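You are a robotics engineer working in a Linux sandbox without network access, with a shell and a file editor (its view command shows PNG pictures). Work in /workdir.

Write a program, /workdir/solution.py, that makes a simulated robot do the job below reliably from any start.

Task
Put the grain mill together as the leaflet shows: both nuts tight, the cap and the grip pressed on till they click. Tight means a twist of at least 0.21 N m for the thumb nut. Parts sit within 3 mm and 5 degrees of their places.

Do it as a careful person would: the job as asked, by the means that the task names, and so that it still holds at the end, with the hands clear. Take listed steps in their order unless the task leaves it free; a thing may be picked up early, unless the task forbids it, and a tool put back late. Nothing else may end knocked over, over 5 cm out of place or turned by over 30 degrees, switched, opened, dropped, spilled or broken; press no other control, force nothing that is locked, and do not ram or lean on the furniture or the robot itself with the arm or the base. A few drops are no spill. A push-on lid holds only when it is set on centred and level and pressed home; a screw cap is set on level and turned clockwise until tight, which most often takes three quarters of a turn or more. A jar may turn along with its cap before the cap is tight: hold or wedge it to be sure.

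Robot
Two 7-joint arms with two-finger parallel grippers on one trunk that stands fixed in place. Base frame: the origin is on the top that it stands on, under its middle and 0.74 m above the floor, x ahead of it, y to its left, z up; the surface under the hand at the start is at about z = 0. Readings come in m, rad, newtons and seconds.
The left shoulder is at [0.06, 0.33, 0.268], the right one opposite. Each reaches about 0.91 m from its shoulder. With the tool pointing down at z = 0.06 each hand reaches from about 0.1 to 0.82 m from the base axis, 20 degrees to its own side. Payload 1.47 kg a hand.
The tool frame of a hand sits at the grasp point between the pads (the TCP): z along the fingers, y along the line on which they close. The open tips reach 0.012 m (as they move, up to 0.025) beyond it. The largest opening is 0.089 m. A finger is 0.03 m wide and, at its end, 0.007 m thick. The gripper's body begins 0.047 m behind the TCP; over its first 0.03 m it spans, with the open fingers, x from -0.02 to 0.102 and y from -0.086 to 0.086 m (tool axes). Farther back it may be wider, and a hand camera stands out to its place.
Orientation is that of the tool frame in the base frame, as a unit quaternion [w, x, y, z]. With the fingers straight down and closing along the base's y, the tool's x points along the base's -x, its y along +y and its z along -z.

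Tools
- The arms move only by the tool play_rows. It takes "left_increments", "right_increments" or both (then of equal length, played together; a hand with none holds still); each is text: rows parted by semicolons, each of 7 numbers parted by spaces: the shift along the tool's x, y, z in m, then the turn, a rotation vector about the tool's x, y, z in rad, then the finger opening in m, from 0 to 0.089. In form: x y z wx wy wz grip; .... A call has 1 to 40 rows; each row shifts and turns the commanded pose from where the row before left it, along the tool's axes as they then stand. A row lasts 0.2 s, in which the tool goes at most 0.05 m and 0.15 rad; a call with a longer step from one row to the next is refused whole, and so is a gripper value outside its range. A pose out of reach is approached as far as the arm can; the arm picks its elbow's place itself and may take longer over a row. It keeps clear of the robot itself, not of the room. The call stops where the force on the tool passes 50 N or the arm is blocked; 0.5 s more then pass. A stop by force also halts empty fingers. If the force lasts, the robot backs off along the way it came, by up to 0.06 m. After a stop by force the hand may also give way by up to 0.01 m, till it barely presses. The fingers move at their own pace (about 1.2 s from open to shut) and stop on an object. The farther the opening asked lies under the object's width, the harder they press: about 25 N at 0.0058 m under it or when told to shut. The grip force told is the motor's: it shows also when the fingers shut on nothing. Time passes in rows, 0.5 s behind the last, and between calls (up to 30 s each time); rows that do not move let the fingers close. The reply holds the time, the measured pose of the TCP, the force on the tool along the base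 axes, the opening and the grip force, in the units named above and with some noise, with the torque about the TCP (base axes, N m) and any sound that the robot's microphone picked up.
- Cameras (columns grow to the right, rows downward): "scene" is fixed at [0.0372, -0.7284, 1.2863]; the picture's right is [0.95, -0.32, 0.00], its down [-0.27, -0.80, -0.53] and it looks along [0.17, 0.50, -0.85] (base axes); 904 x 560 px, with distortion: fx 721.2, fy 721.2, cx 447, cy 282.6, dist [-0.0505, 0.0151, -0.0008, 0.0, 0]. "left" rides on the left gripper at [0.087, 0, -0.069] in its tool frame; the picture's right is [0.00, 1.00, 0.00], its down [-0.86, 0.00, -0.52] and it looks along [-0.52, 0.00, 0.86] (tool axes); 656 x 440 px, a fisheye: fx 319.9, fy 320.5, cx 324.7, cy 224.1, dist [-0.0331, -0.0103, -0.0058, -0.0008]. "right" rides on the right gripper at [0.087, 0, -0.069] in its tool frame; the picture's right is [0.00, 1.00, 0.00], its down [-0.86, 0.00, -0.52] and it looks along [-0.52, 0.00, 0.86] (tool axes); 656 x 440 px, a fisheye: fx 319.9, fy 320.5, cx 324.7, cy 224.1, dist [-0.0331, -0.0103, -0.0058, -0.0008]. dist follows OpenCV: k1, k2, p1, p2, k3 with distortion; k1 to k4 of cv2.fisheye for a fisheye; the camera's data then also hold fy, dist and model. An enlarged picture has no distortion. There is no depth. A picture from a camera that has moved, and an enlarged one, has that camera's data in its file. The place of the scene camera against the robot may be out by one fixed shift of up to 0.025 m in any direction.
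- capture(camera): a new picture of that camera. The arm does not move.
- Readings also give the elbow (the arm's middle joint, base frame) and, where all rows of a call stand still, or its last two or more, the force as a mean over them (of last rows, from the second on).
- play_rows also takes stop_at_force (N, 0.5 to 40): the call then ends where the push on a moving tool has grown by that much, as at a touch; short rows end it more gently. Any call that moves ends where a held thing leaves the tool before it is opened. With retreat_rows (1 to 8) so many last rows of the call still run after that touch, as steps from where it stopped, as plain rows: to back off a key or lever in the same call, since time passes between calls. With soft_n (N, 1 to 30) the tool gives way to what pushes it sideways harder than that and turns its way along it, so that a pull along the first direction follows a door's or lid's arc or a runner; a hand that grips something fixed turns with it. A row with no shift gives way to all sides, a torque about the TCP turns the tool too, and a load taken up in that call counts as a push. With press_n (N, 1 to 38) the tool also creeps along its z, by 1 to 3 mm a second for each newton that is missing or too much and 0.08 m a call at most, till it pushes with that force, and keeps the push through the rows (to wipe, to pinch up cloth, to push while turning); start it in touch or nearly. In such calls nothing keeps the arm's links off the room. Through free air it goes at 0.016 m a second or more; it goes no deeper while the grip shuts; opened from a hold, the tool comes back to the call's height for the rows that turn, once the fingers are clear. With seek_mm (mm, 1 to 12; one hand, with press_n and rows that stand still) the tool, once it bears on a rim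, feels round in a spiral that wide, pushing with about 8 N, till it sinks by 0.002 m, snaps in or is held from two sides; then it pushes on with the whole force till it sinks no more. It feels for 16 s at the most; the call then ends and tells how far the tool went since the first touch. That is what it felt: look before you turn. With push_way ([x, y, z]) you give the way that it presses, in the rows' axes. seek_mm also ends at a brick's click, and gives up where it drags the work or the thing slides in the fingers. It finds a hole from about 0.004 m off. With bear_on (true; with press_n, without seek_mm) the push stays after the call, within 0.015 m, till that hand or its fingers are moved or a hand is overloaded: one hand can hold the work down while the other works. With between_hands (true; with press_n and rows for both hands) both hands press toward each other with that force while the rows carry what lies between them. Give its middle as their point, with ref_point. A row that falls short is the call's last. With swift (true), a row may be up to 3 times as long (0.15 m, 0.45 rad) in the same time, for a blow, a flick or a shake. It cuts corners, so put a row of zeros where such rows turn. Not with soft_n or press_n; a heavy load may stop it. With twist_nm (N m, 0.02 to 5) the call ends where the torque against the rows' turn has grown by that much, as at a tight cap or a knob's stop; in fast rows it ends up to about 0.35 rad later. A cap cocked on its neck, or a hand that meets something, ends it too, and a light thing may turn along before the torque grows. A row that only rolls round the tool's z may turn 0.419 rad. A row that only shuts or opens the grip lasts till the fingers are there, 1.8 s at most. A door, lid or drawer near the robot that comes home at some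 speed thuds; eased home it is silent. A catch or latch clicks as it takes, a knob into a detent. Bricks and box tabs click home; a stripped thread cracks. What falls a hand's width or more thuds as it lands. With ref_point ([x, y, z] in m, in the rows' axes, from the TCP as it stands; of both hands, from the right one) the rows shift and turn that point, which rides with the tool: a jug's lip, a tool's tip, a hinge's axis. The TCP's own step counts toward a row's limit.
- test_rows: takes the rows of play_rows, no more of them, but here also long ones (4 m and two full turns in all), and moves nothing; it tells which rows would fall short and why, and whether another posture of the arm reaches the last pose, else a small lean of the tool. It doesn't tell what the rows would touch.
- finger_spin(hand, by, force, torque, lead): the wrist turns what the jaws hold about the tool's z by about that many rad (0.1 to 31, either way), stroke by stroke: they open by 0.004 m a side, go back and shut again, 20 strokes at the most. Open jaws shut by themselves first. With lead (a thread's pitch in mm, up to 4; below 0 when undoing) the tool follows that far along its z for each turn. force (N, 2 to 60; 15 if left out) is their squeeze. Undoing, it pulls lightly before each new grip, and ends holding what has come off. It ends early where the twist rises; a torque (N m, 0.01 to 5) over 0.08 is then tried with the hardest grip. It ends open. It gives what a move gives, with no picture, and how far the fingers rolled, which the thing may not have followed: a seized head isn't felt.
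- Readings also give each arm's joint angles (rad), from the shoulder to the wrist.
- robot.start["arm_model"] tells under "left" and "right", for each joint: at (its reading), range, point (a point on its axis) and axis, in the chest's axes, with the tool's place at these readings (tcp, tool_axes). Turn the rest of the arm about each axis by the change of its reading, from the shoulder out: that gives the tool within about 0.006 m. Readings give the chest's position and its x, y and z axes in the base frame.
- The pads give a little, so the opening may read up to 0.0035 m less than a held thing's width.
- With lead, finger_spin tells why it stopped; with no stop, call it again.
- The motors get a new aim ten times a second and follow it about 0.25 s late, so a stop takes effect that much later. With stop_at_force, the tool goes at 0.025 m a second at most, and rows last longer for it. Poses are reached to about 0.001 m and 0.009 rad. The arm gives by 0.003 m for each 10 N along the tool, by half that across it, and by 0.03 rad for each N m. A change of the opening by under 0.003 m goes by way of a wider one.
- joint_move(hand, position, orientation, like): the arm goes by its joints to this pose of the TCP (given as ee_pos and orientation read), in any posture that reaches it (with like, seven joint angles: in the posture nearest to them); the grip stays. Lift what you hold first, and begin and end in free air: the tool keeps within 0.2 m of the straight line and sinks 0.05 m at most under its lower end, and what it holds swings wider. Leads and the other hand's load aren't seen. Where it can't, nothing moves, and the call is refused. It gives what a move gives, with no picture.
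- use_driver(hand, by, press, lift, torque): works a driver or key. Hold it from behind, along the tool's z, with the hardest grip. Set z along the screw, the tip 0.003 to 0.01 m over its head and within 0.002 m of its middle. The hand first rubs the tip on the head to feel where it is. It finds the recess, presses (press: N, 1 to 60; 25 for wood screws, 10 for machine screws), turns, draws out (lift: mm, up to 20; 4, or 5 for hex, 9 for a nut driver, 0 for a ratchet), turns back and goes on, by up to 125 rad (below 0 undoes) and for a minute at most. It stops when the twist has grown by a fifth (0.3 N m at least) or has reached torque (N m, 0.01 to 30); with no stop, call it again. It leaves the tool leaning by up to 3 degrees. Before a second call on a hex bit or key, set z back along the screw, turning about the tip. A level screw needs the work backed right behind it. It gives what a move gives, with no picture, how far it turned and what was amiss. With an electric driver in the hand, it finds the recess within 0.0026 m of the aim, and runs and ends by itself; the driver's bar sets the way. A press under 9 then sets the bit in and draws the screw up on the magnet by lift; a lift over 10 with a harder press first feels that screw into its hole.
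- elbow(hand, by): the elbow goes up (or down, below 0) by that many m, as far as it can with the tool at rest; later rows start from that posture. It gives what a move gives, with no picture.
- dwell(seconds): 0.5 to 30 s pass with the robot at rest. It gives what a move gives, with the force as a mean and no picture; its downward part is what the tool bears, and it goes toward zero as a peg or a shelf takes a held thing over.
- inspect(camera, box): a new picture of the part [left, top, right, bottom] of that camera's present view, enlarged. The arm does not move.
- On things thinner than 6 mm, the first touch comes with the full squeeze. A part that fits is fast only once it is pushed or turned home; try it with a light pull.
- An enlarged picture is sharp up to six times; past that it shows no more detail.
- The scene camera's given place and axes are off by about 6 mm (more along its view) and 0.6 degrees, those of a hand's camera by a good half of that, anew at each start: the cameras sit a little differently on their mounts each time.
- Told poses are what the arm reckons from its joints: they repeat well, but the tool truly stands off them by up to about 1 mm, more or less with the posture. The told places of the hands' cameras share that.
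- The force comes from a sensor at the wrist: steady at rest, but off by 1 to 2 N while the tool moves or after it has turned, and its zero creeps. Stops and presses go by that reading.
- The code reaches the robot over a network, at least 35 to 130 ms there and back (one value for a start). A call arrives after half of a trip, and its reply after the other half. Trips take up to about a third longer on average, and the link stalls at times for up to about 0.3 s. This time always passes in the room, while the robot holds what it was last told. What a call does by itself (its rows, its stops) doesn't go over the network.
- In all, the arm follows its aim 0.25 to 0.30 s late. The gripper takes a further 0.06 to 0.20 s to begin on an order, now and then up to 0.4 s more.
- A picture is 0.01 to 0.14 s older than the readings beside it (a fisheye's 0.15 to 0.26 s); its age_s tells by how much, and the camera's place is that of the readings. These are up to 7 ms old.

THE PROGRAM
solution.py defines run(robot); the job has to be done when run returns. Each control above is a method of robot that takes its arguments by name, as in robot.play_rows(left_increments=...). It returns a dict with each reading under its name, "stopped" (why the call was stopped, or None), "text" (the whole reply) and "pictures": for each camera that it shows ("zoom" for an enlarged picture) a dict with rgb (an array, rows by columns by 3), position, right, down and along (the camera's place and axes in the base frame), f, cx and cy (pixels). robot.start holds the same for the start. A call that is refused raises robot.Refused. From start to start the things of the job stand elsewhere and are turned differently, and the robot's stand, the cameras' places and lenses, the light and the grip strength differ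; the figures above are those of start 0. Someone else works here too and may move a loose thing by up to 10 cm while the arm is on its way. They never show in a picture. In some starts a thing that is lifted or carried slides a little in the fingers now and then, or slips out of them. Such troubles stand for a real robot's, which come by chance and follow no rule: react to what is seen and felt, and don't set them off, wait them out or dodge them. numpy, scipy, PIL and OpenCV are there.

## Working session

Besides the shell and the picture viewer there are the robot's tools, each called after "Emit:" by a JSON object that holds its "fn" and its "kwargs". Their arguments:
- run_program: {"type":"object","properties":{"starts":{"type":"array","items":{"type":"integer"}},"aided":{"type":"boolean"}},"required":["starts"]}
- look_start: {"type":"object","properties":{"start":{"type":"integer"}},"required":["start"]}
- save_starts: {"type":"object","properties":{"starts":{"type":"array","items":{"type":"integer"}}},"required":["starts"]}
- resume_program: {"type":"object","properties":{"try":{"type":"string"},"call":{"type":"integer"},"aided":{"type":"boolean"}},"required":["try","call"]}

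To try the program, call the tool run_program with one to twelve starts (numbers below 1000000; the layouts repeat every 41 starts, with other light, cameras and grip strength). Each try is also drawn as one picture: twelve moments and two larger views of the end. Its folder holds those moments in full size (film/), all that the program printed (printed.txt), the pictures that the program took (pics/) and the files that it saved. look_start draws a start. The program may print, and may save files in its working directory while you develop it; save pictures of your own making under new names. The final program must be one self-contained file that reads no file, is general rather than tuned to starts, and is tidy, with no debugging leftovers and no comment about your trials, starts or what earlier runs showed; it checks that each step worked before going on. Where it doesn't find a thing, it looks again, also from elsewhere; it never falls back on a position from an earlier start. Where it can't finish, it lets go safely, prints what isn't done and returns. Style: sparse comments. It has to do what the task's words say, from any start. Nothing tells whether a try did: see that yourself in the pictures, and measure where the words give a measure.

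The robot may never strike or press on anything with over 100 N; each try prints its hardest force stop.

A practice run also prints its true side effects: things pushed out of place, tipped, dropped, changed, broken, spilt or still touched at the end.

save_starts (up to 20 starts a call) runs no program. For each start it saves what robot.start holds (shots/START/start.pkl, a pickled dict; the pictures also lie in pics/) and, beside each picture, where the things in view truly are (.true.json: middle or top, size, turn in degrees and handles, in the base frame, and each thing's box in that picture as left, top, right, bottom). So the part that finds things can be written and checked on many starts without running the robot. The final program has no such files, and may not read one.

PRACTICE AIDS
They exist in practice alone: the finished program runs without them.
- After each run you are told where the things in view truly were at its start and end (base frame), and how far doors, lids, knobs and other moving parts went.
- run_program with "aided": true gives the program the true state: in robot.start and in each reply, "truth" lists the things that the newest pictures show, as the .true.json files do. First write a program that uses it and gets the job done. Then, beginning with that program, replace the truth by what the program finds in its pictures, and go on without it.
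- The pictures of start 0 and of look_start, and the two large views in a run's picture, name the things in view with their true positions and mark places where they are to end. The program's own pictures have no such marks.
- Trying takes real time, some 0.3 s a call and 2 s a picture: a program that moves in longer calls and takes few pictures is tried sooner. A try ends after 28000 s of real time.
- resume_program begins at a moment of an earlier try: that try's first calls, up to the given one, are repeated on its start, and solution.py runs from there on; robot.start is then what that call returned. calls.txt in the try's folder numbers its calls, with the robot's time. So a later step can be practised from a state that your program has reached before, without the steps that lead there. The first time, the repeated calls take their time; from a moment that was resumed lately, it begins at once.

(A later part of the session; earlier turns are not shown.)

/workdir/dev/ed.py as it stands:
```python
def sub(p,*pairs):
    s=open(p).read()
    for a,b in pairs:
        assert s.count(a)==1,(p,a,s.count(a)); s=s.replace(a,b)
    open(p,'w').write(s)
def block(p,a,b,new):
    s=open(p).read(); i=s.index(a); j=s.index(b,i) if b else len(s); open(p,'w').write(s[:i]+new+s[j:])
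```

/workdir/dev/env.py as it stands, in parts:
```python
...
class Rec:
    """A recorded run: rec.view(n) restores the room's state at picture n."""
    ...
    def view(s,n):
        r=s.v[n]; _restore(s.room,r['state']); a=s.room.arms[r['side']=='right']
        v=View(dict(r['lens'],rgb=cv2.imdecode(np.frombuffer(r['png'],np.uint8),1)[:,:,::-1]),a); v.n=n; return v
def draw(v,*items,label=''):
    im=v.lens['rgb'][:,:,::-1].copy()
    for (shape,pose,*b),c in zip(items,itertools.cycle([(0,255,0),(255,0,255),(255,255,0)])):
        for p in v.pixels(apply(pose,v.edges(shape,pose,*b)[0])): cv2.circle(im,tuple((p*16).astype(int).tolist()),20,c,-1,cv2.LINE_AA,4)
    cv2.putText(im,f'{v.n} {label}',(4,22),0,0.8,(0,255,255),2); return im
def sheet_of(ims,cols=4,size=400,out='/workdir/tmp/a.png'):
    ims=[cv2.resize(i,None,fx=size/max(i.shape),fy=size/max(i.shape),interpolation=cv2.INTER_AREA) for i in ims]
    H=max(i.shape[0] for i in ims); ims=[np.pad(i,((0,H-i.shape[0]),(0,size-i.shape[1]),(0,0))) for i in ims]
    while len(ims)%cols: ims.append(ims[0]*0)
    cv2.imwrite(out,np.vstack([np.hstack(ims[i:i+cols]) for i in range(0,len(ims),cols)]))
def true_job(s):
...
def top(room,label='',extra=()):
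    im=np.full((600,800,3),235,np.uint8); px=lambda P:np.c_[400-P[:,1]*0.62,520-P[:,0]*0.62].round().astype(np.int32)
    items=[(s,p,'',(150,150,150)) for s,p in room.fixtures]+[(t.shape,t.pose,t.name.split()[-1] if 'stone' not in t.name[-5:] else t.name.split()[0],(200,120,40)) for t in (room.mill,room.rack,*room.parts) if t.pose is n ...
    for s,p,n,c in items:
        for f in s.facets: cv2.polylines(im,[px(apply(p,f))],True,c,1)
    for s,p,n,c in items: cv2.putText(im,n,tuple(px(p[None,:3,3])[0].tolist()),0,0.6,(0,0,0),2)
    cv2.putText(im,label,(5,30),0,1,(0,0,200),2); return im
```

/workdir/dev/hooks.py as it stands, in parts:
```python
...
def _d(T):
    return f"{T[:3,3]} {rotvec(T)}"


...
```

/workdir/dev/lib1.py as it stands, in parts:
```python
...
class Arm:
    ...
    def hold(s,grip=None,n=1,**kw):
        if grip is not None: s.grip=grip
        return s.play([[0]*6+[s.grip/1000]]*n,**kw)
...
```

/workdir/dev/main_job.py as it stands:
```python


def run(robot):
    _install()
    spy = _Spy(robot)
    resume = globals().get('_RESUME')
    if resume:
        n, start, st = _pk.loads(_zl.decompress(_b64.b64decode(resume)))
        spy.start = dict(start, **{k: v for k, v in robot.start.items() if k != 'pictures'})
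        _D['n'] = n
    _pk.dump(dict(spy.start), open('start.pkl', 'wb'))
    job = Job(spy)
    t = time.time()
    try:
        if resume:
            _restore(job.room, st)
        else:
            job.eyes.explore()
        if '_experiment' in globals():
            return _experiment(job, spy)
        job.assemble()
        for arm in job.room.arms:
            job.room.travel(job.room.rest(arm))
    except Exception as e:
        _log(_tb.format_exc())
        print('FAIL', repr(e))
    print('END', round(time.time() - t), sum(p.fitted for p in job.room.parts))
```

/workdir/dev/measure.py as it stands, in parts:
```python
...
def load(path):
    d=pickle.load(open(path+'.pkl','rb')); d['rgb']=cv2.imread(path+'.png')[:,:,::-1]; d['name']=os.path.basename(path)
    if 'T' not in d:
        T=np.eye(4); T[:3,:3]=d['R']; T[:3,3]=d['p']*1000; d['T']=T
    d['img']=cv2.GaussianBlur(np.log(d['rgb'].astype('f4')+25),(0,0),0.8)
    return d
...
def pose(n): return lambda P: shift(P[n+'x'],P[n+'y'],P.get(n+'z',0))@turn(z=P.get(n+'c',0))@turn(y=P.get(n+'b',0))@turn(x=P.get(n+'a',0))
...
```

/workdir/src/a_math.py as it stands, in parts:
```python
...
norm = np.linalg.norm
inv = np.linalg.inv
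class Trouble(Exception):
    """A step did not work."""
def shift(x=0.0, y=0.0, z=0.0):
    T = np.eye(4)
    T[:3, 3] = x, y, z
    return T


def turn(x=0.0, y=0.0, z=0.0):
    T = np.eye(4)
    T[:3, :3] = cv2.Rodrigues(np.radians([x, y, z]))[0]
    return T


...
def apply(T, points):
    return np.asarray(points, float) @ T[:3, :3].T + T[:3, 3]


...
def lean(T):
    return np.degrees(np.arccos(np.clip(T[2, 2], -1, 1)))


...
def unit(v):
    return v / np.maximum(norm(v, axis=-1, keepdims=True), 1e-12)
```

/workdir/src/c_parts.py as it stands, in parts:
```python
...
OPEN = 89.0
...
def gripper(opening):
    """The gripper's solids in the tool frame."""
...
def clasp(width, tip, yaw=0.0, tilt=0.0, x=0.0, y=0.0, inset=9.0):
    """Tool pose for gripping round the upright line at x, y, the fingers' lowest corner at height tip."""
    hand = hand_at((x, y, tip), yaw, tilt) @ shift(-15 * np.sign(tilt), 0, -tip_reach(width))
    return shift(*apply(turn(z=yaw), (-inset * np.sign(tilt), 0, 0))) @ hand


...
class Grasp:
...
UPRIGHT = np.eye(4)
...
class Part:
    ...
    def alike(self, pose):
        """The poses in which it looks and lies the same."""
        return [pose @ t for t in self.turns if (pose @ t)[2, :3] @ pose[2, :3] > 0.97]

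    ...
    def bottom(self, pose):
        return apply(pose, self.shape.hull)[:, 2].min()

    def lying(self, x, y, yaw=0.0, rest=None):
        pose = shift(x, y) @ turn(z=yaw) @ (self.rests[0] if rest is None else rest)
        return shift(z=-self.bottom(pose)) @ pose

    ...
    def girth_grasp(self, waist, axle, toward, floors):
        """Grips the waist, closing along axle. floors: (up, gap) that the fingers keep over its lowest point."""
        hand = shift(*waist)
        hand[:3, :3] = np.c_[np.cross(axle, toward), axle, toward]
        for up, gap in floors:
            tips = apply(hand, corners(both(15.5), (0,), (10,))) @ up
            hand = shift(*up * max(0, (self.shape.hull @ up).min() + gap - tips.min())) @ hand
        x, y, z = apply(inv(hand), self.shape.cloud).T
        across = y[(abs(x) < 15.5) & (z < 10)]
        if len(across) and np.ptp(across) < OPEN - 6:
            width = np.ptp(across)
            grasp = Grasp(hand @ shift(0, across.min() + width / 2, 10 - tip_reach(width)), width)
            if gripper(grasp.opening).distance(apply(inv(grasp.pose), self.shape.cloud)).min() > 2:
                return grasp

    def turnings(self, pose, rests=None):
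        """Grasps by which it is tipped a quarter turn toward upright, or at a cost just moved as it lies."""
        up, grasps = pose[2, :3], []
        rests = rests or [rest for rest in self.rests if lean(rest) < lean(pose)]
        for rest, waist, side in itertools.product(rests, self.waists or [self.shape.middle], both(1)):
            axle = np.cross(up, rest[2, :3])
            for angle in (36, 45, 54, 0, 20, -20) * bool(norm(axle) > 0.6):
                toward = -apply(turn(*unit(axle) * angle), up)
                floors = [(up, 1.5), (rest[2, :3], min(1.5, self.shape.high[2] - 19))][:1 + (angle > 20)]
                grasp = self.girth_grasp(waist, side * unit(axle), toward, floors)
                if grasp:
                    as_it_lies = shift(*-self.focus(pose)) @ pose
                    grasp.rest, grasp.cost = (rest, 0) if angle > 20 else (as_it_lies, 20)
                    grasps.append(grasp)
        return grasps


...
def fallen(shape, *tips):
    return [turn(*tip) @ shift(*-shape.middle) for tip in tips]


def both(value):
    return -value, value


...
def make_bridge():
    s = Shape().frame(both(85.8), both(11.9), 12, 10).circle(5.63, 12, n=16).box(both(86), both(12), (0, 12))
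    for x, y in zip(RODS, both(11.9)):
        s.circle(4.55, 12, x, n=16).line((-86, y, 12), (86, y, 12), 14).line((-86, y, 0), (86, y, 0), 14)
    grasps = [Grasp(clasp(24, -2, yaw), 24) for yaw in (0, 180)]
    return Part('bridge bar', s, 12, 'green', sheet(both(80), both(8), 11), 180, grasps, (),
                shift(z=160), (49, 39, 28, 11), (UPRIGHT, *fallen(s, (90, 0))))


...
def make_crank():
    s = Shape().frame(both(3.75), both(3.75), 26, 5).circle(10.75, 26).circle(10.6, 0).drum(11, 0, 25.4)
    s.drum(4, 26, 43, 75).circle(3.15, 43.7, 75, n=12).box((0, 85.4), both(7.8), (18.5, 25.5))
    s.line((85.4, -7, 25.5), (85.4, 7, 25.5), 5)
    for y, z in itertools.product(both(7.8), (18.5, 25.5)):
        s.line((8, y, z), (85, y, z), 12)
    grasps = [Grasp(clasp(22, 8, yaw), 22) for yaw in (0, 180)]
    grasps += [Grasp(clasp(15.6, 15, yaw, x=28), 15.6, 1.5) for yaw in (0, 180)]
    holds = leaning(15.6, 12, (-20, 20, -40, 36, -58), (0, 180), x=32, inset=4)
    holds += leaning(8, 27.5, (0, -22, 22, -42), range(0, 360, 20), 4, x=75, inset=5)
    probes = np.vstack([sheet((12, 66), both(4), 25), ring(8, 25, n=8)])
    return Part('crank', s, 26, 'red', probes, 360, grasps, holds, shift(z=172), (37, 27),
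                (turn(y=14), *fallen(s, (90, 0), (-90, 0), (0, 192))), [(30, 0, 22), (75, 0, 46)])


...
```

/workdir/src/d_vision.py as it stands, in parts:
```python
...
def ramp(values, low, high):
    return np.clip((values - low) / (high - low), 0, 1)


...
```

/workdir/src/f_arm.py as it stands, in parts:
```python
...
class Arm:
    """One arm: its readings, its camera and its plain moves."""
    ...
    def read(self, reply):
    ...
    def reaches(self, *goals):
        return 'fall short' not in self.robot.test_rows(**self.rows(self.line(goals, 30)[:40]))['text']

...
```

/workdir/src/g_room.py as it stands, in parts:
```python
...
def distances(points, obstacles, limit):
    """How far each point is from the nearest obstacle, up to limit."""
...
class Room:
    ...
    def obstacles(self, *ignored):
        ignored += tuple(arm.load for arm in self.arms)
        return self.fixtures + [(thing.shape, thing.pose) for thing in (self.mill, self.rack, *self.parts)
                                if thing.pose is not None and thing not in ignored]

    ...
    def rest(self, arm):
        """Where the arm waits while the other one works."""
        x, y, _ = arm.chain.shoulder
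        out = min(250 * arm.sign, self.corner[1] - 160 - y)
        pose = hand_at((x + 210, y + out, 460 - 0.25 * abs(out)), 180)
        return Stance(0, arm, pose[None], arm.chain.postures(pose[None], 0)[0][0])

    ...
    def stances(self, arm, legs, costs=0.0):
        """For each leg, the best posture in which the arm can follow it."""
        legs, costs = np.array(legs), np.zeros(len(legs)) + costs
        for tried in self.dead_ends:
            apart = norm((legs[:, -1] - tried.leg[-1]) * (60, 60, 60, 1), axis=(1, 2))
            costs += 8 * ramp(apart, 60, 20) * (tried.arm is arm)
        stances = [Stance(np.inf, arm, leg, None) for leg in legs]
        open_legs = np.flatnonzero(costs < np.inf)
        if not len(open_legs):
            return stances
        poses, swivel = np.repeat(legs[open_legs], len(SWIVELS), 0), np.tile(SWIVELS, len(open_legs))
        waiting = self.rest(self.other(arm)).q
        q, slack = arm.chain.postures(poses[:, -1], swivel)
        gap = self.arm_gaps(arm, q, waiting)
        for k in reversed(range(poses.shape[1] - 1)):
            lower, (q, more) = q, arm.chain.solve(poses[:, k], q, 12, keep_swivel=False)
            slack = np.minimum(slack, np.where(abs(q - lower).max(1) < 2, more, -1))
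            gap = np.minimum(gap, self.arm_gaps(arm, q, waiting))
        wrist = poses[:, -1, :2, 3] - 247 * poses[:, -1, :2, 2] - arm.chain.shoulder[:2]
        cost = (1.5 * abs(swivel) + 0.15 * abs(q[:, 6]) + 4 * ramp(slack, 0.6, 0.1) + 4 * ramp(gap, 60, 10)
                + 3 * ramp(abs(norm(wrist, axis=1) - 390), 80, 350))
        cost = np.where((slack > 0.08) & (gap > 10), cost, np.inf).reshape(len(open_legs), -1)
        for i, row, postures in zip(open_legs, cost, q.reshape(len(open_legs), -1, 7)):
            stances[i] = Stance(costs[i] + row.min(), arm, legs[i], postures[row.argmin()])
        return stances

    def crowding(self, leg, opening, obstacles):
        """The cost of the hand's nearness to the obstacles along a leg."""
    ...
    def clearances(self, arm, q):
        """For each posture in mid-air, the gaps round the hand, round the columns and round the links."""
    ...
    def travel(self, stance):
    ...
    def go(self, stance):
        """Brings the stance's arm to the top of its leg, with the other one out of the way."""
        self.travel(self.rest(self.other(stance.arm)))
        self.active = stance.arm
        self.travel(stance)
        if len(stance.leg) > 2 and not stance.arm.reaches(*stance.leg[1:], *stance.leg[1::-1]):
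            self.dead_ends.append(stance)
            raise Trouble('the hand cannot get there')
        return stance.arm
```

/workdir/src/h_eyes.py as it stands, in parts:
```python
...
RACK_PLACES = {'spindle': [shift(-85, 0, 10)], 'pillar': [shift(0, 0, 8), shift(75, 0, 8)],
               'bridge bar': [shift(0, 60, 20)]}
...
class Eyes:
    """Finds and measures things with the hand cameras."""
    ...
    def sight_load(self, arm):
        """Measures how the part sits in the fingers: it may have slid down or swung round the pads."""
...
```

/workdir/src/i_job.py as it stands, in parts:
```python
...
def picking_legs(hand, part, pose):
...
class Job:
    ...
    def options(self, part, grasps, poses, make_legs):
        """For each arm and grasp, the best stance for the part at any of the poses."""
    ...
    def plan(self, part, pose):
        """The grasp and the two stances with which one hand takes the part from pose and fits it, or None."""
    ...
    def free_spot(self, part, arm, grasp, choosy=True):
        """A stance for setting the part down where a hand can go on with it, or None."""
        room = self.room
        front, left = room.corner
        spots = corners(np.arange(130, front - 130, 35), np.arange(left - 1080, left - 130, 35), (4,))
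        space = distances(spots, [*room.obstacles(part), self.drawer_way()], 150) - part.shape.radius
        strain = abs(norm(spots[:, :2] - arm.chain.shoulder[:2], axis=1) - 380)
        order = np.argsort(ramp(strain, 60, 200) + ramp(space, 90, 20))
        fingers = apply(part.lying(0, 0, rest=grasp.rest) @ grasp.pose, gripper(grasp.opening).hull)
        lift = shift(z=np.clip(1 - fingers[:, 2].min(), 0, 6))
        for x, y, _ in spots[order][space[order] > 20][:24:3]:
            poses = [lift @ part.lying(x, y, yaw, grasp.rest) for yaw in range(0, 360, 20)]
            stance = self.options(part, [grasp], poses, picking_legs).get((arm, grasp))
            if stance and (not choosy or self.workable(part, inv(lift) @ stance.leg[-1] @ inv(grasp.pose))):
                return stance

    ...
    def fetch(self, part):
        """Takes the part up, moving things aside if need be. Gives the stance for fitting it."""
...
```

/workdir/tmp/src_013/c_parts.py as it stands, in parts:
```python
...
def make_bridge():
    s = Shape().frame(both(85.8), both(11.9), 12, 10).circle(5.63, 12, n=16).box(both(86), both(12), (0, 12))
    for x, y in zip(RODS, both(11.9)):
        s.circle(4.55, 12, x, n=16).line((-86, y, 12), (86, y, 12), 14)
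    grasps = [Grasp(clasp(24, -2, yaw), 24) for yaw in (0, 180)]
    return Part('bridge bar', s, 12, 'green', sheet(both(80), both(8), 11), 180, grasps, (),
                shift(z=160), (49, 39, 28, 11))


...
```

```bash
cd /workdir && export OMP_NUM_THREADS=1; (timeout 570 python tmp/t8.py 5 6 7 8 9 > tmp/o1.txt 2>&1 &) ; timeout 570 python tmp/t8.py 15 16 17 18 19 > tmp/o2.txt 2>&1; sleep 3; cat tmp/o1.txt tmp/o2.txt
```

```text
5 clear thumb nut[l w28 t0 0]|tab 2 80.5|case[l w76 t20 2]|crank[r w16 t20 6]|grip[l w28 t20 6] 98 [49]
6 clear crank[r w8 t0 8]|tab 7 80.5|bush[r w22 t40 9]|bed stone [ 56. 112.] FAIL the left arm finds no way|nut[r w28 t20 2]|nut[r w28 t40 7]|grip[r w28 t40 10] 154 [53]
7 clear bed stone[r w58 t20 5]|tab 5 80.5|nut[l w28 t20 4]|nut[l w28 t40 7]|grip[r w28 t20 6]|crank grip dear 8 0 110 [59]
8 clear bearing bush[r w22 t0 0]|tab 0 80.5|stone[r w58 t20 6]|nut[l w28 t20 7]|crank grip dear 8 0 93 [59]
15 clear crank[l w8 t0 7]|tab 4 80.5|stone[l w58 t40 4]|nut[l w28 t20 3]|spindle cap dear 13 1|grip[r w28 t40 7] 91 [46]
16 clear bearing bush[r w22 t0 0]|clear crank[l w22 t0 1]|tab 0 80.5|nut[r w28 t40 7] 85 [54]
17 clear runner stone[l w58 t0 1]|tab 0 80.5|bearing bush dear 11 8|nut[l w28 t20 4]|cap[r w22 t40 7]|grip[l w28 t20 7] 107 [55]
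18 clear thumb nut[r w28 t20 6]|clear spindle cap[r w22 t20 3]|tab 8 80.5|stone[l w58 t40 8]|crank dear 8 2 87 [45]
19 clear crank[r w22 t0 6]|tab 7 4.5|runner stone dear 12 4|worm[r w23 t20 13]|case[l w76 t20 3]|nut[l w28 t20 8] 102 [65]
```

```bash
cd /workdir && cat > tmp/t13.py <<'E'
exec(open('/workdir/dev/env.py').read())
def sw(self,pose,q): self.pose=self.aim=pose; self.q=q; return True
Arm.swing=sw; Arm.reaches=lambda *a: True
job=true_job(6); room=job.room
for p in room.parts[:2]: p.pose=room.mill.pose@p.seat; p.fitted=True
part=room.parts[2]
print(job.plan(part,part.pose))
picks=job.options(part,[*part.grasps,*part.holds],part.alike(part.pose),picking_legs)
for (arm,g),st in sorted(picks.items(),key=lambda p:p[1].cost)[:8]:
    print(arm.side,g.width,round(180-lean(g.pose)),round(st.cost,1),st.leg[:,:3,3].round().tolist(),st.q,room.clearances(arm,st.q[None]).T)
    for a in room.arms: r=room.rest(a); sw(a,r.leg[0],r.q)
    try: room.go(st); print('ok in')
    except Trouble as e: print(e)
    arm.load,arm.hold,arm.width,arm.grasp=part,inv(g.pose),g.width,g
    print(room.clearances(arm,st.q[None]).T)
    goal=job.free_spot(part,arm,g); print(goal.leg[:,:3,3].round().tolist(),goal.q,room.clearances(arm,goal.q[None]).T)
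    try: room.go(goal); print('ok out')
    except Trouble as e: print(e)
    arm.load=None; arm.width=OPEN
cv2.imwrite('tmp/a.png',top(room))
E
OMP_NUM_THREADS=1 python tmp/t13.py
```

```text
None
left 58 58 12.5 [[9.0, 130.0, 286.0], [9.0, 130.0, 50.0], [44.0, 116.0, 26.0]] [-2.76 -0.76 -0.62  2.56 -0.78  2.23  2.75] [[40.   39.29 55.82]]
the left arm finds no way
[[40.   40.   55.82]]
[[400.0, 102.0, 286.0], [400.0, 102.0, 50.0], [381.0, 135.0, 26.0]] [ 1.43  0.92 -1.18  1.22  0.09  2.25  2.23] [[40.   40.   46.59]]
ok out
left 58 20 13.3 [[58.0, 130.0, 287.0], [58.0, 130.0, 69.0], [56.0, 115.0, 27.0]] [ 2.61 -0.94 -0.37  2.53  2.6  -1.26 -2.37] [[40.   33.26 45.24]]
ok in
[[40.   33.26 45.24]]
[[388.0, 158.0, 287.0], [388.0, 158.0, 69.0], [377.0, 147.0, 27.0]] [ 0.38 -0.25 -0.08  2.13  0.29  1.43 -2.12] [[40.   40.   62.55]]
ok out
left 58 58 14.4 [[6.0, 131.0, 286.0], [6.0, 131.0, 50.0], [41.0, 118.0, 26.0]] [-2.74 -0.76 -0.63  2.55 -0.78  2.23  2.76] [[40.   39.49 56.17]]
ok in
[[40.   40.   56.17]]
[[402.0, 99.0, 286.0], [402.0, 99.0, 50.0], [383.0, 132.0, 26.0]] [ 1.42  0.93 -1.17  1.19  0.1   2.26  2.23] [[40.   40.   46.01]]
the left arm finds no way
right 58 40 14.8 [[98.0, 108.0, 288.0], [98.0, 108.0, 62.0], [69.0, 111.0, 28.0]] [ 1.25 -0.02 -0.11  1.99  0.66  1.46 -2.06] [[ 40.    40.   -33.97]]
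ok in
[[40.   40.   12.98]]
[[271.0, -578.0, 288.0], [271.0, -578.0, 62.0], [294.0, -562.0, 28.0]] [-1.19 -0.42 -0.12  2.37  0.61  1.47 -2.05] [[40.  40.  71.1]]
ok out
right 58 40 15.3 [[152.0, 102.0, 288.0], [152.0, 102.0, 135.0], [63.0, 111.0, 28.0]] [ 1.19  0.05 -0.16  1.9   0.63  1.54 -2.14] [[40.   40.   48.54]]
ok in
[[40.   40.   48.54]]
[[276.0, -575.0, 288.0], [276.0, -575.0, 62.0], [299.0, -559.0, 28.0]] [-1.17 -0.43 -0.12  2.38  0.61  1.46 -2.04] [[40.   40.   70.84]]
ok out
left 58 40 17.0 [[98.0, 108.0, 288.0], [98.0, 108.0, 62.0], [69.0, 111.0, 28.0]] [ 0.68 -0.55  0.15  2.42  0.51  1.82 -2.48] [[40.   40.   26.55]]
ok in
[[40.   40.   26.55]]
[[386.0, 186.0, 288.0], [386.0, 186.0, 62.0], [378.0, 158.0, 28.0]] [ 0.13 -0.35 -0.12  2.33  0.64  1.4  -2.  ] [[40.   40.   58.59]]
ok out
left 58 40 17.3 [[152.0, 102.0, 288.0], [152.0, 102.0, 135.0], [63.0, 111.0, 28.0]] [ 0.64 -0.39  0.1   2.3   0.43  1.81 -2.55] [[40.   40.   50.41]]
ok in
[[40.   40.   50.41]]
[[384.0, 180.0, 288.0], [384.0, 180.0, 62.0], [377.0, 152.0, 28.0]] [ 0.15 -0.36 -0.12  2.33  0.65  1.39 -1.99] [[40.   40.   57.46]]
ok out
left 58 40 17.9 [[17.0, 127.0, 288.0], [17.0, 127.0, 62.0], [44.0, 117.0, 28.0]] [ 2.62 -0.83 -0.07  2.62 -0.61  1.79 -0.92] [[38.84 38.74 48.75]]
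ok in
[[40.   40.   48.75]]
[[396.0, 109.0, 288.0], [396.0, 109.0, 62.0], [381.0, 134.0, 28.0]] [ 0.71  0.3   0.01  1.52 -0.23  1.98 -0.34] [[40.  40.  74.4]]
ok out
```

```bash
cd /workdir && python - <<'E'
exec(open('dev/ed.py').read())
sub('src/g_room.py',("""        self.travel(stance)
        if len(stance.leg) > 2 and not stance.arm.reaches(*stance.leg[1:], *stance.leg[1::-1]):
            self.dead_ends.append(stance)
            raise Trouble('the hand cannot get there')
        return stance.arm
""","""        self.dead_ends.append(stance)
        self.travel(stance)
        if len(stance.leg) > 2 and not stance.arm.reaches(*stance.leg[1:], *stance.leg[1::-1]):
            raise Trouble('the hand cannot get there')
        return self.dead_ends.pop().arm
"""),
("""                + 3 * ramp(abs(norm(wrist, axis=1) - 390), 80, 350))""",
"""                + 3 * ramp(abs(norm(wrist, axis=1) - 390), 80, 350) + 4 * ramp(abs(q[:, [0, 4]]), 1.6, 2.6).sum(1))"""))
E
cat > tmp/t14.py <<'E'
exec(open('/workdir/dev/env.py').read())
rec=Rec(sys.argv[1]); ims=[]
for n in map(int,sys.argv[2:]):
    v=rec.view(n); a=v.arm; h0=a.hold.copy()
    Eyes.close_up=lambda *x: v
    t=time.time(); s=rec.eyes.sight_load(a); print(n,a.load.name,round(s,2),_d(a.hold@inv(h0)),time.time()-t)
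    ims.append(draw(v,(a.load.shape,a.pose@a.hold),(a.load.shape,a.pose@h0)))
sheet_of(ims,2,700)
E
grep -n -B1 -A12 '===== spindle$' runs/013*start4/log.txt | grep -v swing | cut -c1-200 | head -30;  grep sight_load runs/013*start4/log.txt | tail -5
```

```text
202-[202 348s] sight_fitted bed stone 0.88 [-0.43  0.58 62.25] [ 0.1  -0.12  0.38]
203:[202 348s] ===== spindle
204-[202 348s] PLAN spindle ('right', 0, np.float64(0.0), np.float64(0.0), -72, -90)
206-[204 350s]   judge spindle 0.64 [-0.44  0.99  0.01] [ 0.02  0.59 -0.59]
207-[204 350s] track spindle (404.58 -192.27 10.95 h-72.7 l0.6)
208-[206 352s]   play right 6 {} True at [ 405.2 -194.6  203.2] err [ 0.11 -0.51  0.49] [-0.01  0.17  0.15] F [0.8 2.2 2.1] w 18.9
209-[207 352s]   judge spindle 0.68 [-0.5  -1.02  0.06] [-0.25  0.22  0.27]
210-[207 352s] track spindle (403.45 -192.10 11.01 h-72.5 l0.8)
211-[208 356s]   play right 13 {'stop_at_force': 6} True at [ 404.9 -193.3  157.5] err [ 0.29  0.51 -0.27] [-0.15 -0.12 -0.12] F [ 0.1 -0.1 -0.5] w 18.9
212-[209 357s]   play right 1 {} True at [ 404.9 -193.2  158.7] err [0.29 0.61 0.93] [ 0.13  0.24 -0.12] F [-0.1  0.  -0.2] w 7.2
213-[210 360s]   play right 12 {} True at [ 403.9 -192.5  405.8] err [0.15 0.4  0.03] [-0.17  0.3   0.14] F [ 0.2  0.  -1.4] w 7.2 part [227.35  45.59 258.83] [-0.24 -0.14 18.23]
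215-[213 362s] sight_load 0.83 [ 0.15 -0.12  0.88] [ 0.04 -0.19  0.39] w 7.2
--
273-[259 481s]   play right 1 {} True at [ 237.5 -304.8  406.3] err [ 0.46 -0.53 -0.3 ] [ 0.15  0.04 -0.03] F [ 0.1  0.2 -0.1] w 88.8
274:[259 481s] ===== spindle
275-[259 481s] PLAN spindle ('right', 2, np.float64(4.5), np.float64(2.0), 180, 0)
277-[261 483s]   judge spindle 0.12 [-0.4  -0.43 -0.01] [-0.12 -0.15  3.33]
278-[261 483s]   judge spindle 0.14 [0.78 0.24 0.  ] [ 0.6  -0.15  1.28]
279-[261 483s]   judge spindle 0.14 [-0.76  1.09  0.  ] [0.46 0.39 0.96]
280-[261 483s]   judge spindle 0.10 [1.02 0.59 0.01] [ 0.53  0.02 -5.23]
281-[261 483s]   judge spindle 0.09 [-0.28 -0.85  0.  ] [-0.26  0.28  6.66]
282-[261 483s]   judge spindle 0.11 [-0.75 -0.3   0.  ] [-0.62 -0.4  -1.89]
283-[261 483s]   judge spindle 0.13 [ 0.38  1.35 -0.02] [ 0.97  0.09 -4.18]
284-[263 486s]   play right 7 {} True at [ 240.3 -304.   194.8] err [0.56 0.2  0.31] [0.08 0.25 0.05] F [ 0.   0.8 -0.5] w 18.9
285-[264 486s]   judge spindle 0.11 [-1.19 -0.97 -0.07] [-0.04 -0.31 -1.25]
286-[264 486s]   judge spindle 0.11 [0.64 0.06 0.03] [0.21 0.16 8.24]
[224 394s] sight_load 0.71 [-1.12 -0.09  1.6 ] [0.26 1.28 0.94] w 6.7
[227 413s] sight_load 0.63 [-1.46 -0.13  1.35] [0.19 1.27 1.05] w 6.7
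[230 419s] sight_load 0.72 [-1.71 -0.07  1.27] [0.33 1.23 1.03] w 6.7
[233 438s] sight_load 0.72 [-2.03 -0.12  0.86] [0.15 0.76 1.4 ] w 6.7
[252 465s] sight_load 0.78 [-2.37 -0.09  0.58] [0.23 0.2  2.11] w 6.7
```

```bash
cd /workdir && sed -i 's/        a.grasp = d.get(.grasp.) and Grasp(\*\*d\[.grasp.\])/        a.grasp = Grasp(**d["grasp"]) if isinstance(d.get("grasp"), dict) else None/' dev/hooks.py && sed -n 215,232p runs/013*start4/log.txt | cut -c1-220; OMP_NUM_THREADS=1 python tmp/t14.py '013*start4' 213 216
```

```text
[213 362s] sight_load 0.83 [ 0.15 -0.12  0.88] [ 0.04 -0.19  0.39] w 7.2
[214 365s]   play right 5 {} True at [358.9  34.6 250.1] err [0.22 0.25 0.31] [ 0.01 -0.21  0.02] F [ 0.5  0.3 -0.4] w 7.2 part [ -0.27   0.76 102.31] [0.21 0.01 0.02]
[215 365s] sight_mill 0.71 [ 0.44 -0.09  0.1 ] [ 0.01 -0.03 -0.11]
[216 365s] sight_load 0.85 [-0.18 -0.14  1.15] [ 0.06 -0.09  0.65] w 7.2
[217 369s]   . play_rows {'stop_at_force': 5} stopped in row 14 (right hand): the force on the tool changed by as much as was asked; the commanded pose now lies on the row's line, as far along as the tool got
[217 369s]   play right 23 {'stop_at_force': 5} False at [359.1  34.9 222.2] err [ 0.49  0.49 27.7 ] [ 0.05 -0.06  0.13] F [-0.1 -0.1  0.6] w 7.2 part [-0.59  0.63 74.25] [0.06 0.05 0.13]
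[218 369s] sight_load 0.87 [-0.47 -0.13  1.39] [0.12 0.1  0.81] w 7.2
[219 387s]   . play_rows {'press_n': 8, 'seek_mm': 3} the right tool went since the first touch: [-0.0023, -0.0006, -0.0008]
[219 387s]   play right 4 {'press_n': 8, 'seek_mm': 3} True at [357.2  34.7 221.3] err [-1.42  0.26 -1.  ] [ 0.05 -0.55 -0.85] F [1.4 0.1 7.4] w 7.2 part [-0.58 -0.16 73.12] [ 0.48  0.24 -1.  ]
[220 388s]   . play_rows {'stop_at_force': 5} stopped in row 5 (right hand): the force on the tool changed by as much as was asked; the commanded pose now lies on the row's line, as far along as the tool got
[220 388s]   play right 13 {'stop_at_force': 5} False at [357.4  35.1 221.4] err [-1.19  0.39 26.9 ] [ 0.16 -0.08  0.78] F [ 0.7 -0.3  0.6] w 6.7 part [-0.77 -1.   73.21] [0.08 0.16 0.78]
[221 388s] sight_load 0.72 [-0.81 -0.15  1.44] [-0.01  0.84  1.05] w 6.7
[222 393s]   play right 17 {'press_n': 4} True at [356.5  34.8 221.7] err [-0.84  0.1   0.52] [-0.14  0.92  1.68] F [0.3 0.  2.9] w 6.7 part [-1.81 -3.07 73.48] [-0.37  0.82  0.54]
[223 394s]   . play_rows {'stop_at_force': 5} stopped in row 4 (right hand): the force on the tool changed by as much as was asked; the commanded pose now lies on the row's line, as far along as the tool got
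[223 394s]   play right 13 {'stop_at_force': 5} False at [357.9  35.4 221.3] err [-0.7   0.34 26.39] [0.33 0.36 0.05] F [-0.8  0.3  2.5] w 6.7 part [-1.16 -1.64 73.08] [-0.36  0.33  0.05]
[224 394s] sight_load 0.71 [-1.12 -0.09  1.6 ] [0.26 1.28 0.94] w 6.7
[225 412s]   . play_rows {'press_n': 8, 'seek_mm': 3} the right tool went since the first touch: [-0.0024, -0.0003, -0.0008]
[225 412s]   play right 4 {'press_n': 8, 'seek_mm': 3} True at [356.   34.9 220.5] err [-1.8  -0.08 -0.46] [-0.62 -0.93 -1.28] F [ 1.5 -0.6  7.4] w 6.7 part [ 0.18 -1.24 72.14] [ 0.51  0.14 -0.97]
213 spindle 0.82 [-0.03 -0.12  0.85] [ 0.   -1.3   0.07] 0.290057897567749
216 spindle 0.85 [-0.48 -0.02  0.22] [ 0.02 -1.03  0.22] 0.2745022773742676
```

View /workdir/tmp/a.png

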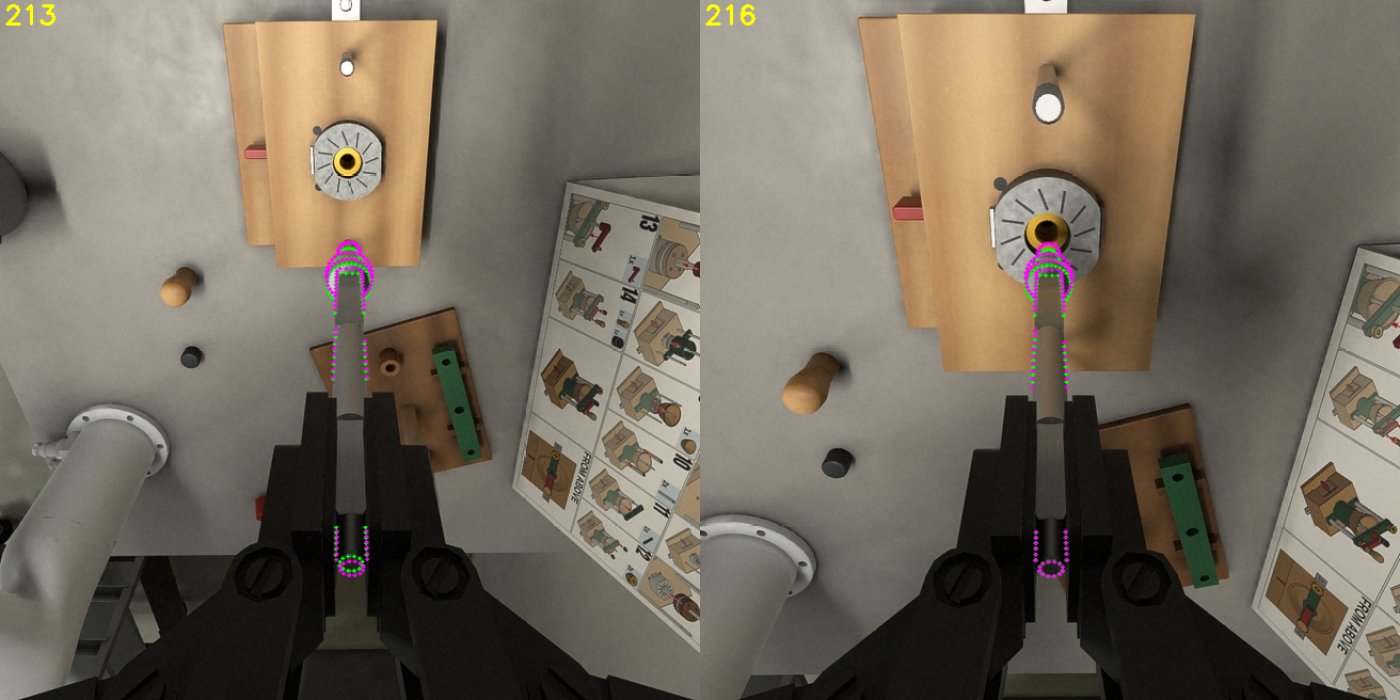

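```bash
cd /workdir && cat > tmp/t15.py <<'E'
exec(open('/workdir/dev/env.py').read())
def sw(self,pose,q): self.pose=self.aim=pose; self.q=q; return True
Arm.swing=sw; Arm.reaches=lambda *a: True
def pick(j,part,g,st):
    a=j.room.go(st); a.load,a.hold,a.width,a.grasp=part,inv(g.pose),g.width,g; j.note+=f"[{part.name[-5:]} {st.arm.side[0]} w{g.width:.0f} t{180-lean(st.leg[-1]):.0f} {st.cost:.0f}"
def down(j,st):
    g=st.arm.grasp
    a=j.room.go(st); P=st.leg[-1]@inv(g.pose); j.note+=f" ->l{lean(P):.0f} up{a.load.bottom(P):.1f}]"; a.load.pose=shift(z=-a.load.bottom(P))@P; a.load=None; a.width=OPEN
Job.pick=pick; Job.set_down=down
rng=np.random.default_rng(int(sys.argv[1]))
job=true_job(int(sys.argv[1])); room=job.room
for i,part in enumerate(room.parts):
    for k,rest in enumerate(part.rests):
        if k==0 and part.name not in RACK_PLACES or i in (9,12) or (k==0 and part.name=='spindle'): continue
        if len(sys.argv)>2 and str(i) not in sys.argv[2:]: continue
        while True:
            x,y=rng.uniform((150,-400),(520,400))
            P=part.lying(x,y,rng.uniform(0,360),rest)
            if distances(apply(P,part.shape.cloud),room.obstacles(part),99).min()>20: break
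        part.pose=P; job.note=''; t=time.time()
        try: g=job.fetch(part); r=f'ok {g.cost:.0f}'
        except Trouble as e: r='FAIL '+str(e)
        for a in room.arms: a.load=None; a.width=OPEN
        print(part.name,k,P[:2,3].round(),job.note,r,round(time.time()-t),flush=True)
    part.pose=room.mill.pose@part.seat; part.fitted=True
E
export OMP_NUM_THREADS=1; (timeout 570 python tmp/t15.py 5 > tmp/o1.txt 2>&1 &) ; timeout 570 python tmp/t15.py 10 > tmp/o2.txt 2>&1; sleep 20; cat tmp/o1.txt tmp/o2.txt
```

```text
bearing bush 1 [459. 247.] [ bush l w21 t0 20 ->l90 up0.0][ bush l w21 t45 6 ->l0 up-0.0][ bush l w22 t0 1 ok 8 6
bearing bush 2 [ 256. -357.] [ bush r w18 t45 1 ->l90 up0.0][ bush r w21 t36 4 ->l0 up-0.0][ bush r w22 t0 0 ok 8 27
bed stone 1 [511. 123.] [stone l w58 t0 20 ->l90 up0.0][stone l w58 t36 8 ->l0 up0.4][stone l w58 t0 1 ok 5 6
bed stone 2 [311. 379.] [stone l w58 t0 25 ->l180 up0.0][stone l w58 t45 5 ->l90 up0.0][stone l w58 t36 8 ->l0 up0.4][stone l w58 t0 1 ok 5 9
spindle 1 [177. 273.] [indle l w10 t36 2 ok 0 1
feed worm 1 [ 453. -103.] [ worm r w23 t20 21 ->l90 up-0.0][ worm r w23 t20 21 ->l90 up0.0][ worm r w23 t20 21 ->l90 up0.0][ worm r w23 t20 21 ->l90 up0.0][ worm r w23 t20 21 ->l90 up0.0] FAIL no hand can take it to its place 18
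pillar 0 [298. 349.] [illar l w18 t0 5 ok 3 3
pillar 1 [259. 233.] [illar l w18 t45 3 ->l0 up-0.0][illar l w18 t0 0 ok 3 6
bridge bar 0 [291. 171.]  FAIL no hand can take it 0
bridge bar 1 [504. 392.]  FAIL no hand can take it 0
thumb nut 1 [330. 360.] [b nut l w28 t20 22 ->l90 up-0.0][b nut l w28 t36 11 ->l0 up5.4][b nut l w28 t0 2 ok 5 16
crank 1 [360. 384.]  FAIL no hand can take it 0
crank 2 [277. 348.]  FAIL no hand can take it 0
crank 3 [197. 250.]  FAIL no hand can take it 0
spindle cap 1 [202.  14.] [e cap r w21 t20 21 ->l90 up0.0][e cap r w21 t36 0 ->l0 up5.0][e cap r w22 t0 2 ok 1 6
spindle cap 2 [ 470. -177.] [e cap r w21 t36 1 ->l90 up5.0][e cap r w21 t45 2 ->l0 up5.0][e cap r w22 t0 2 ok 1 21
crank grip 1 [ 163. -421.]  FAIL no hand can take it 0
bearing bush 1 [415. 268.] [ bush l w21 t36 7 ->l0 up-0.0][ bush l w22 t0 3 ok 9 6
bearing bush 2 [202. 325.] [ bush l w18 t45 4 ->l90 up0.0][ bush l w21 t0 20 ->l90 up0.0][ bush l w21 t36 2 ->l0 up-0.0][ bush l w22 t0 3 ok 9 21
bed stone 1 [399. 272.] [stone l w58 t36 12 ->l0 up0.4][stone l w58 t0 5 ok 5 8
bed stone 2 [434. 390.] [stone l w58 t36 9 ->l90 up0.0][stone r w58 t20 23 ->l90 up0.0][stone l w58 t36 2 ->l0 up0.4][stone l w58 t0 5 ok 5 21
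spindle 1 [178. 258.] [indle l w10 t45 3 ok 4 1
feed worm 1 [462. 301.] [ worm l w23 t36 5 ->l0 up-0.0][ worm l w23 t33 1 ok 6 6
pillar 0 [ 458. -127.] [illar r w18 t0 0 ok 3 4
pillar 1 [446.   9.] [illar l w18 t20 22 ->l90 up0.0][illar l w18 t36 3 ->l0 up-0.0][illar l w18 t0 2 ok 3 9
bridge bar 0 [261. 119.]  FAIL no hand can take it 0
bridge bar 1 [411. 239.]  FAIL no hand can take it 0
thumb nut 1 [435.  25.] [b nut l w28 t36 5 ->l0 up5.4][b nut l w28 t0 0 ok 5 13
crank 1 [ 456. -137.]  FAIL no hand can take it 0
crank 2 [288. 274.]  FAIL no hand can take it 0
crank 3 [168. 284.]  FAIL no hand can take it 0
spindle cap 1 [370. 383.] [e cap l w21 t45 1 ->l0 up5.0][e cap l w22 t0 1 ok 1 4
spindle cap 2 [191. 264.] [e cap l w21 t45 2 ->l90 up5.0][e cap l w21 t36 4 ->l0 up5.0][e cap l w22 t0 1 ok 1 17
crank grip 1 [290. 205.] [ grip l w28 t20 23 ->l84 up0.0][ grip l w28 t36 2 ->l0 up-0.0][ grip l w28 t0 2 ok 1 5
```

```bash
cd /workdir && cat > tmp/t16.py <<'E'
exec(open('/workdir/dev/env.py').read())
job=true_job(5); room=job.room
for name in ('crank','bridge bar','feed worm','crank grip'):
    part=room.part(name)
    for rest in part.rests[1:]:
        P=part.lying(300,-380,30,rest); gs=part.turnings(P)
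        print(name,round(lean(P)),len(gs))
        for g in gs:
            h=P@g.pose
            print('   ',round(g.width,1),g.cost,round(180-lean(h)),'rest',round(lean(g.rest)),'low',apply(h,gripper(g.opening).hull)[:,2].min().round(1),room.crowding(picking_legs(h,part,P)[0],g.opening,[]))
E
OMP_NUM_THREADS=1 python tmp/t16.py
```

```text
crank 90 0
crank 90 0
crank 168 0
bridge bar 90 0
feed worm 90 12
    23.3 0 36 rest 0 low 1.9 0.0
    23.3 0 45 rest 0 low 1.9 0.0
    23.3 0 54 rest 0 low -11.0 inf
    23.3 20 0 rest 90 low 2.2 0.0
    23.3 20 20 rest 90 low 2.0 0.0
    23.3 20 20 rest 90 low 2.0 0.0
    23.3 0 36 rest 0 low 1.9 0.0
    23.3 0 45 rest 0 low 1.9 0.0
    23.3 0 54 rest 0 low 1.8 0.0
    23.3 20 0 rest 90 low 2.2 0.0
    23.3 20 20 rest 90 low 2.0 0.0
    23.3 20 20 rest 90 low 2.0 0.0
crank grip 84 12
    28.2 0 36 rest 0 low 2.2 0.0
    28.2 0 45 rest 0 low 2.1 0.0
    28.2 0 54 rest 0 low -11.0 inf
    28.2 20 0 rest 84 low 4.0 0.0
    28.2 20 20 rest 84 low 2.3 0.0
    28.2 20 20 rest 84 low 2.3 0.0
    28.2 0 36 rest 0 low 2.2 0.0
    28.2 0 45 rest 0 low 2.1 0.0
    28.2 0 54 rest 0 low 2.0 0.0
    28.2 20 0 rest 84 low 4.0 0.0
    28.2 20 20 rest 84 low 2.3 0.0
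    28.2 20 20 rest 84 low 2.3 0.0
```

```bash
cd /workdir && python - <<'E'
exec(open('dev/ed.py').read())
sub('src/i_job.py',("""            stance = self.options(part, [grasp], poses, picking_legs).get((arm, grasp))
            if stance and (not""","""            inward = [pose for pose in poses if pose[:2, 2] @ unit(arm.chain.shoulder[:2] - (x, y)) > 0.8]
            stance = self.options(part, [grasp], inward or poses, picking_legs).get((arm, grasp))
            if stance and (not"""))
sub('src/c_parts.py',("across = y[(abs(x) < 15.5) & (z < 10)]","across = y[(abs(x) < 15.5) & (abs(y) < 50) & (z < 10)]"),
("self.shape.cloud)).min() > 2:","self.shape.cloud)).min() > 1:"),
("(as_it_lies, 20)","(as_it_lies, 14)"),
("(turn(y=14), *fallen(s, (90, 0), (-90, 0), (0, 192))), [(30, 0, 22), (75, 0, 46)])",
 "(turn(y=14), *(turn(y=2.2) @ turn(x=a) for a in both(90))), [(30, 0, 22), (75, 0, 43), (75, 0, 46)])"),
("grasps = [Grasp(clasp(24, -2, yaw), 24) for yaw in (0, 180)]","grasps = [Grasp(clasp(24, tip, yaw), 24, tip + 2) for yaw in (0, 180) for tip in (-2, 1.5)]"),
("shift(z=160), (49, 39, 28, 11), (UPRIGHT, *fallen(s, (90, 0))))","shift(z=160), (49, 39, 28, 11))"))
E
OMP_NUM_THREADS=1 python tmp/t16.py | head -40; export OMP_NUM_THREADS=1; (timeout 570 python tmp/t15.py 5 5 10 13 15 > tmp/o1.txt 2>&1 &) ; timeout 570 python tmp/t15.py 10 5 10 13 15 > tmp/o2.txt 2>&1; sleep 10; cat tmp/o1.txt tmp/o2.txt
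```

```text
crank 90 6
    8.0 0 54 rest 14 low -11.1 inf
    8.0 0 54 rest 14 low 1.3 0.0
    7.1 0 45 rest 14 low 1.3 0.0
    7.7 0 54 rest 14 low -11.1 inf
    7.1 0 45 rest 14 low 1.3 0.0
    7.7 0 54 rest 14 low 1.3 0.0
crank 90 6
    7.7 0 54 rest 14 low -11.1 inf
    7.7 0 54 rest 14 low 1.3 0.0
    7.1 0 45 rest 14 low 1.3 0.0
    7.7 0 54 rest 14 low -11.1 inf
    7.1 0 45 rest 14 low 1.3 0.0
    7.7 0 54 rest 14 low 1.3 0.0
feed worm 90 12
    23.3 0 36 rest 0 low 1.9 0.0
    23.3 0 45 rest 0 low 1.9 0.0
    23.3 0 54 rest 0 low -11.0 inf
    23.3 14 0 rest 90 low 2.2 0.0
    23.3 14 20 rest 90 low 2.0 0.0
    23.3 14 20 rest 90 low 2.0 0.0
    23.3 0 36 rest 0 low 1.9 0.0
    23.3 0 45 rest 0 low 1.9 0.0
    23.3 0 54 rest 0 low 1.8 0.0
    23.3 14 0 rest 90 low 2.2 0.0
    23.3 14 20 rest 90 low 2.0 0.0
    23.3 14 20 rest 90 low 2.0 0.0
crank grip 84 12
    28.2 0 36 rest 0 low 2.2 0.0
    28.2 0 45 rest 0 low 2.1 0.0
    28.2 0 54 rest 0 low -11.0 inf
    28.2 14 0 rest 84 low 4.0 0.0
    28.2 14 20 rest 84 low 2.3 0.0
    28.2 14 20 rest 84 low 2.3 0.0
    28.2 0 36 rest 0 low 2.2 0.0
    28.2 0 45 rest 0 low 2.1 0.0
    28.2 0 54 rest 0 low 2.0 0.0
    28.2 14 0 rest 84 low 4.0 0.0
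    28.2 14 20 rest 84 low 2.3 0.0
    28.2 14 20 rest 84 low 2.3 0.0
feed worm 1 [458. 247.] [ worm l w23 t0 14 ->l90 up-0.0][ worm l w23 t45 6 ->l0 up-0.0][ worm l w23 t33 1 ok 6 5
bridge bar 0 [520. 122.] [e bar l w24 t0 4 ok 5 0
crank 1 [311. 379.]  FAIL no hand can take it 0
crank 2 [250. 304.] [crank l w7 t45 5 ->l14 up0.0][crank l w22 t14 0 ok 1 2
crank grip 1 [398. 272.] [ grip l w28 t20 15 ->l84 up0.0][ grip l w28 t36 7 ->l0 up-0.0][ grip l w28 t0 2 ok 1 4
feed worm 1 [414. 269.] [ worm l w23 t36 8 ->l0 up-0.0][ worm l w23 t33 1 ok 6 6
bridge bar 0 [504. 260.] [e bar l w24 t0 5 ok 5 1
crank 1 [363. 203.] [crank l w7 t45 2 ->l14 up0.0][crank l w22 t14 1 ok 1 2
crank 2 [202. 325.] [crank l w7 t45 3 ->l14 up0.0][crank l w22 t14 3 ok 1 2
crank grip 1 [ 442. -150.] [ grip r w28 t20 17 ->l84 up-0.0][ grip r w28 t36 2 ->l0 up-0.0][ grip r w28 t0 4 ok 0 7
```

```bash
cd /workdir && python - <<'E'
exec(open('dev/ed.py').read())
sub('src/c_parts.py',("axle = np.cross(up, rest[2, :3])","axle = np.cross(up, rest[2, :3].round())"),
("[(30, 0, 22), (75, 0, 43), (75, 0, 46)])","[(75, 0, 43), (75, 0, 46)])"))
E
OMP_NUM_THREADS=1 python tmp/t16.py | head -16; OMP_NUM_THREADS=1 python tmp/t15.py 5 13; ./build.sh dev/hooks.py dev/main_job.py
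```

```text
crank 90 22
    7.9 0 36 rest 14 low 1.3 0.0
    7.9 0 45 rest 14 low 1.3 0.0
    7.9 0 54 rest 14 low -11.1 inf
    7.9 14 0 rest 90 low 1.2 0.0
    7.9 14 20 rest 90 low 1.2 0.0
    7.9 0 36 rest 14 low 1.3 0.0
    7.9 0 45 rest 14 low 1.3 0.0
    7.9 0 54 rest 14 low 1.3 0.0
    7.9 14 0 rest 90 low 1.2 0.0
    7.9 14 20 rest 90 low 1.2 0.0
    7.8 0 36 rest 14 low 1.3 0.0
    7.8 0 45 rest 14 low 1.3 0.0
    7.9 0 54 rest 14 low -11.1 inf
    7.9 14 0 rest 90 low 1.2 0.0
    7.9 14 20 rest 90 low 1.2 0.0
crank 1 [448. 246.] [crank l w8 t0 16 ->l90 up0.0][crank l w8 t36 2 ->l14 up3.8][crank l w22 t14 1 ok 1 4
crank 2 [ 256. -357.] [crank l w8 t20 21 ->l90 up0.0][crank r w8 t54 3 ->l14 up-0.0][crank r w22 t14 5 ok 1 4
2032 solution.py
```

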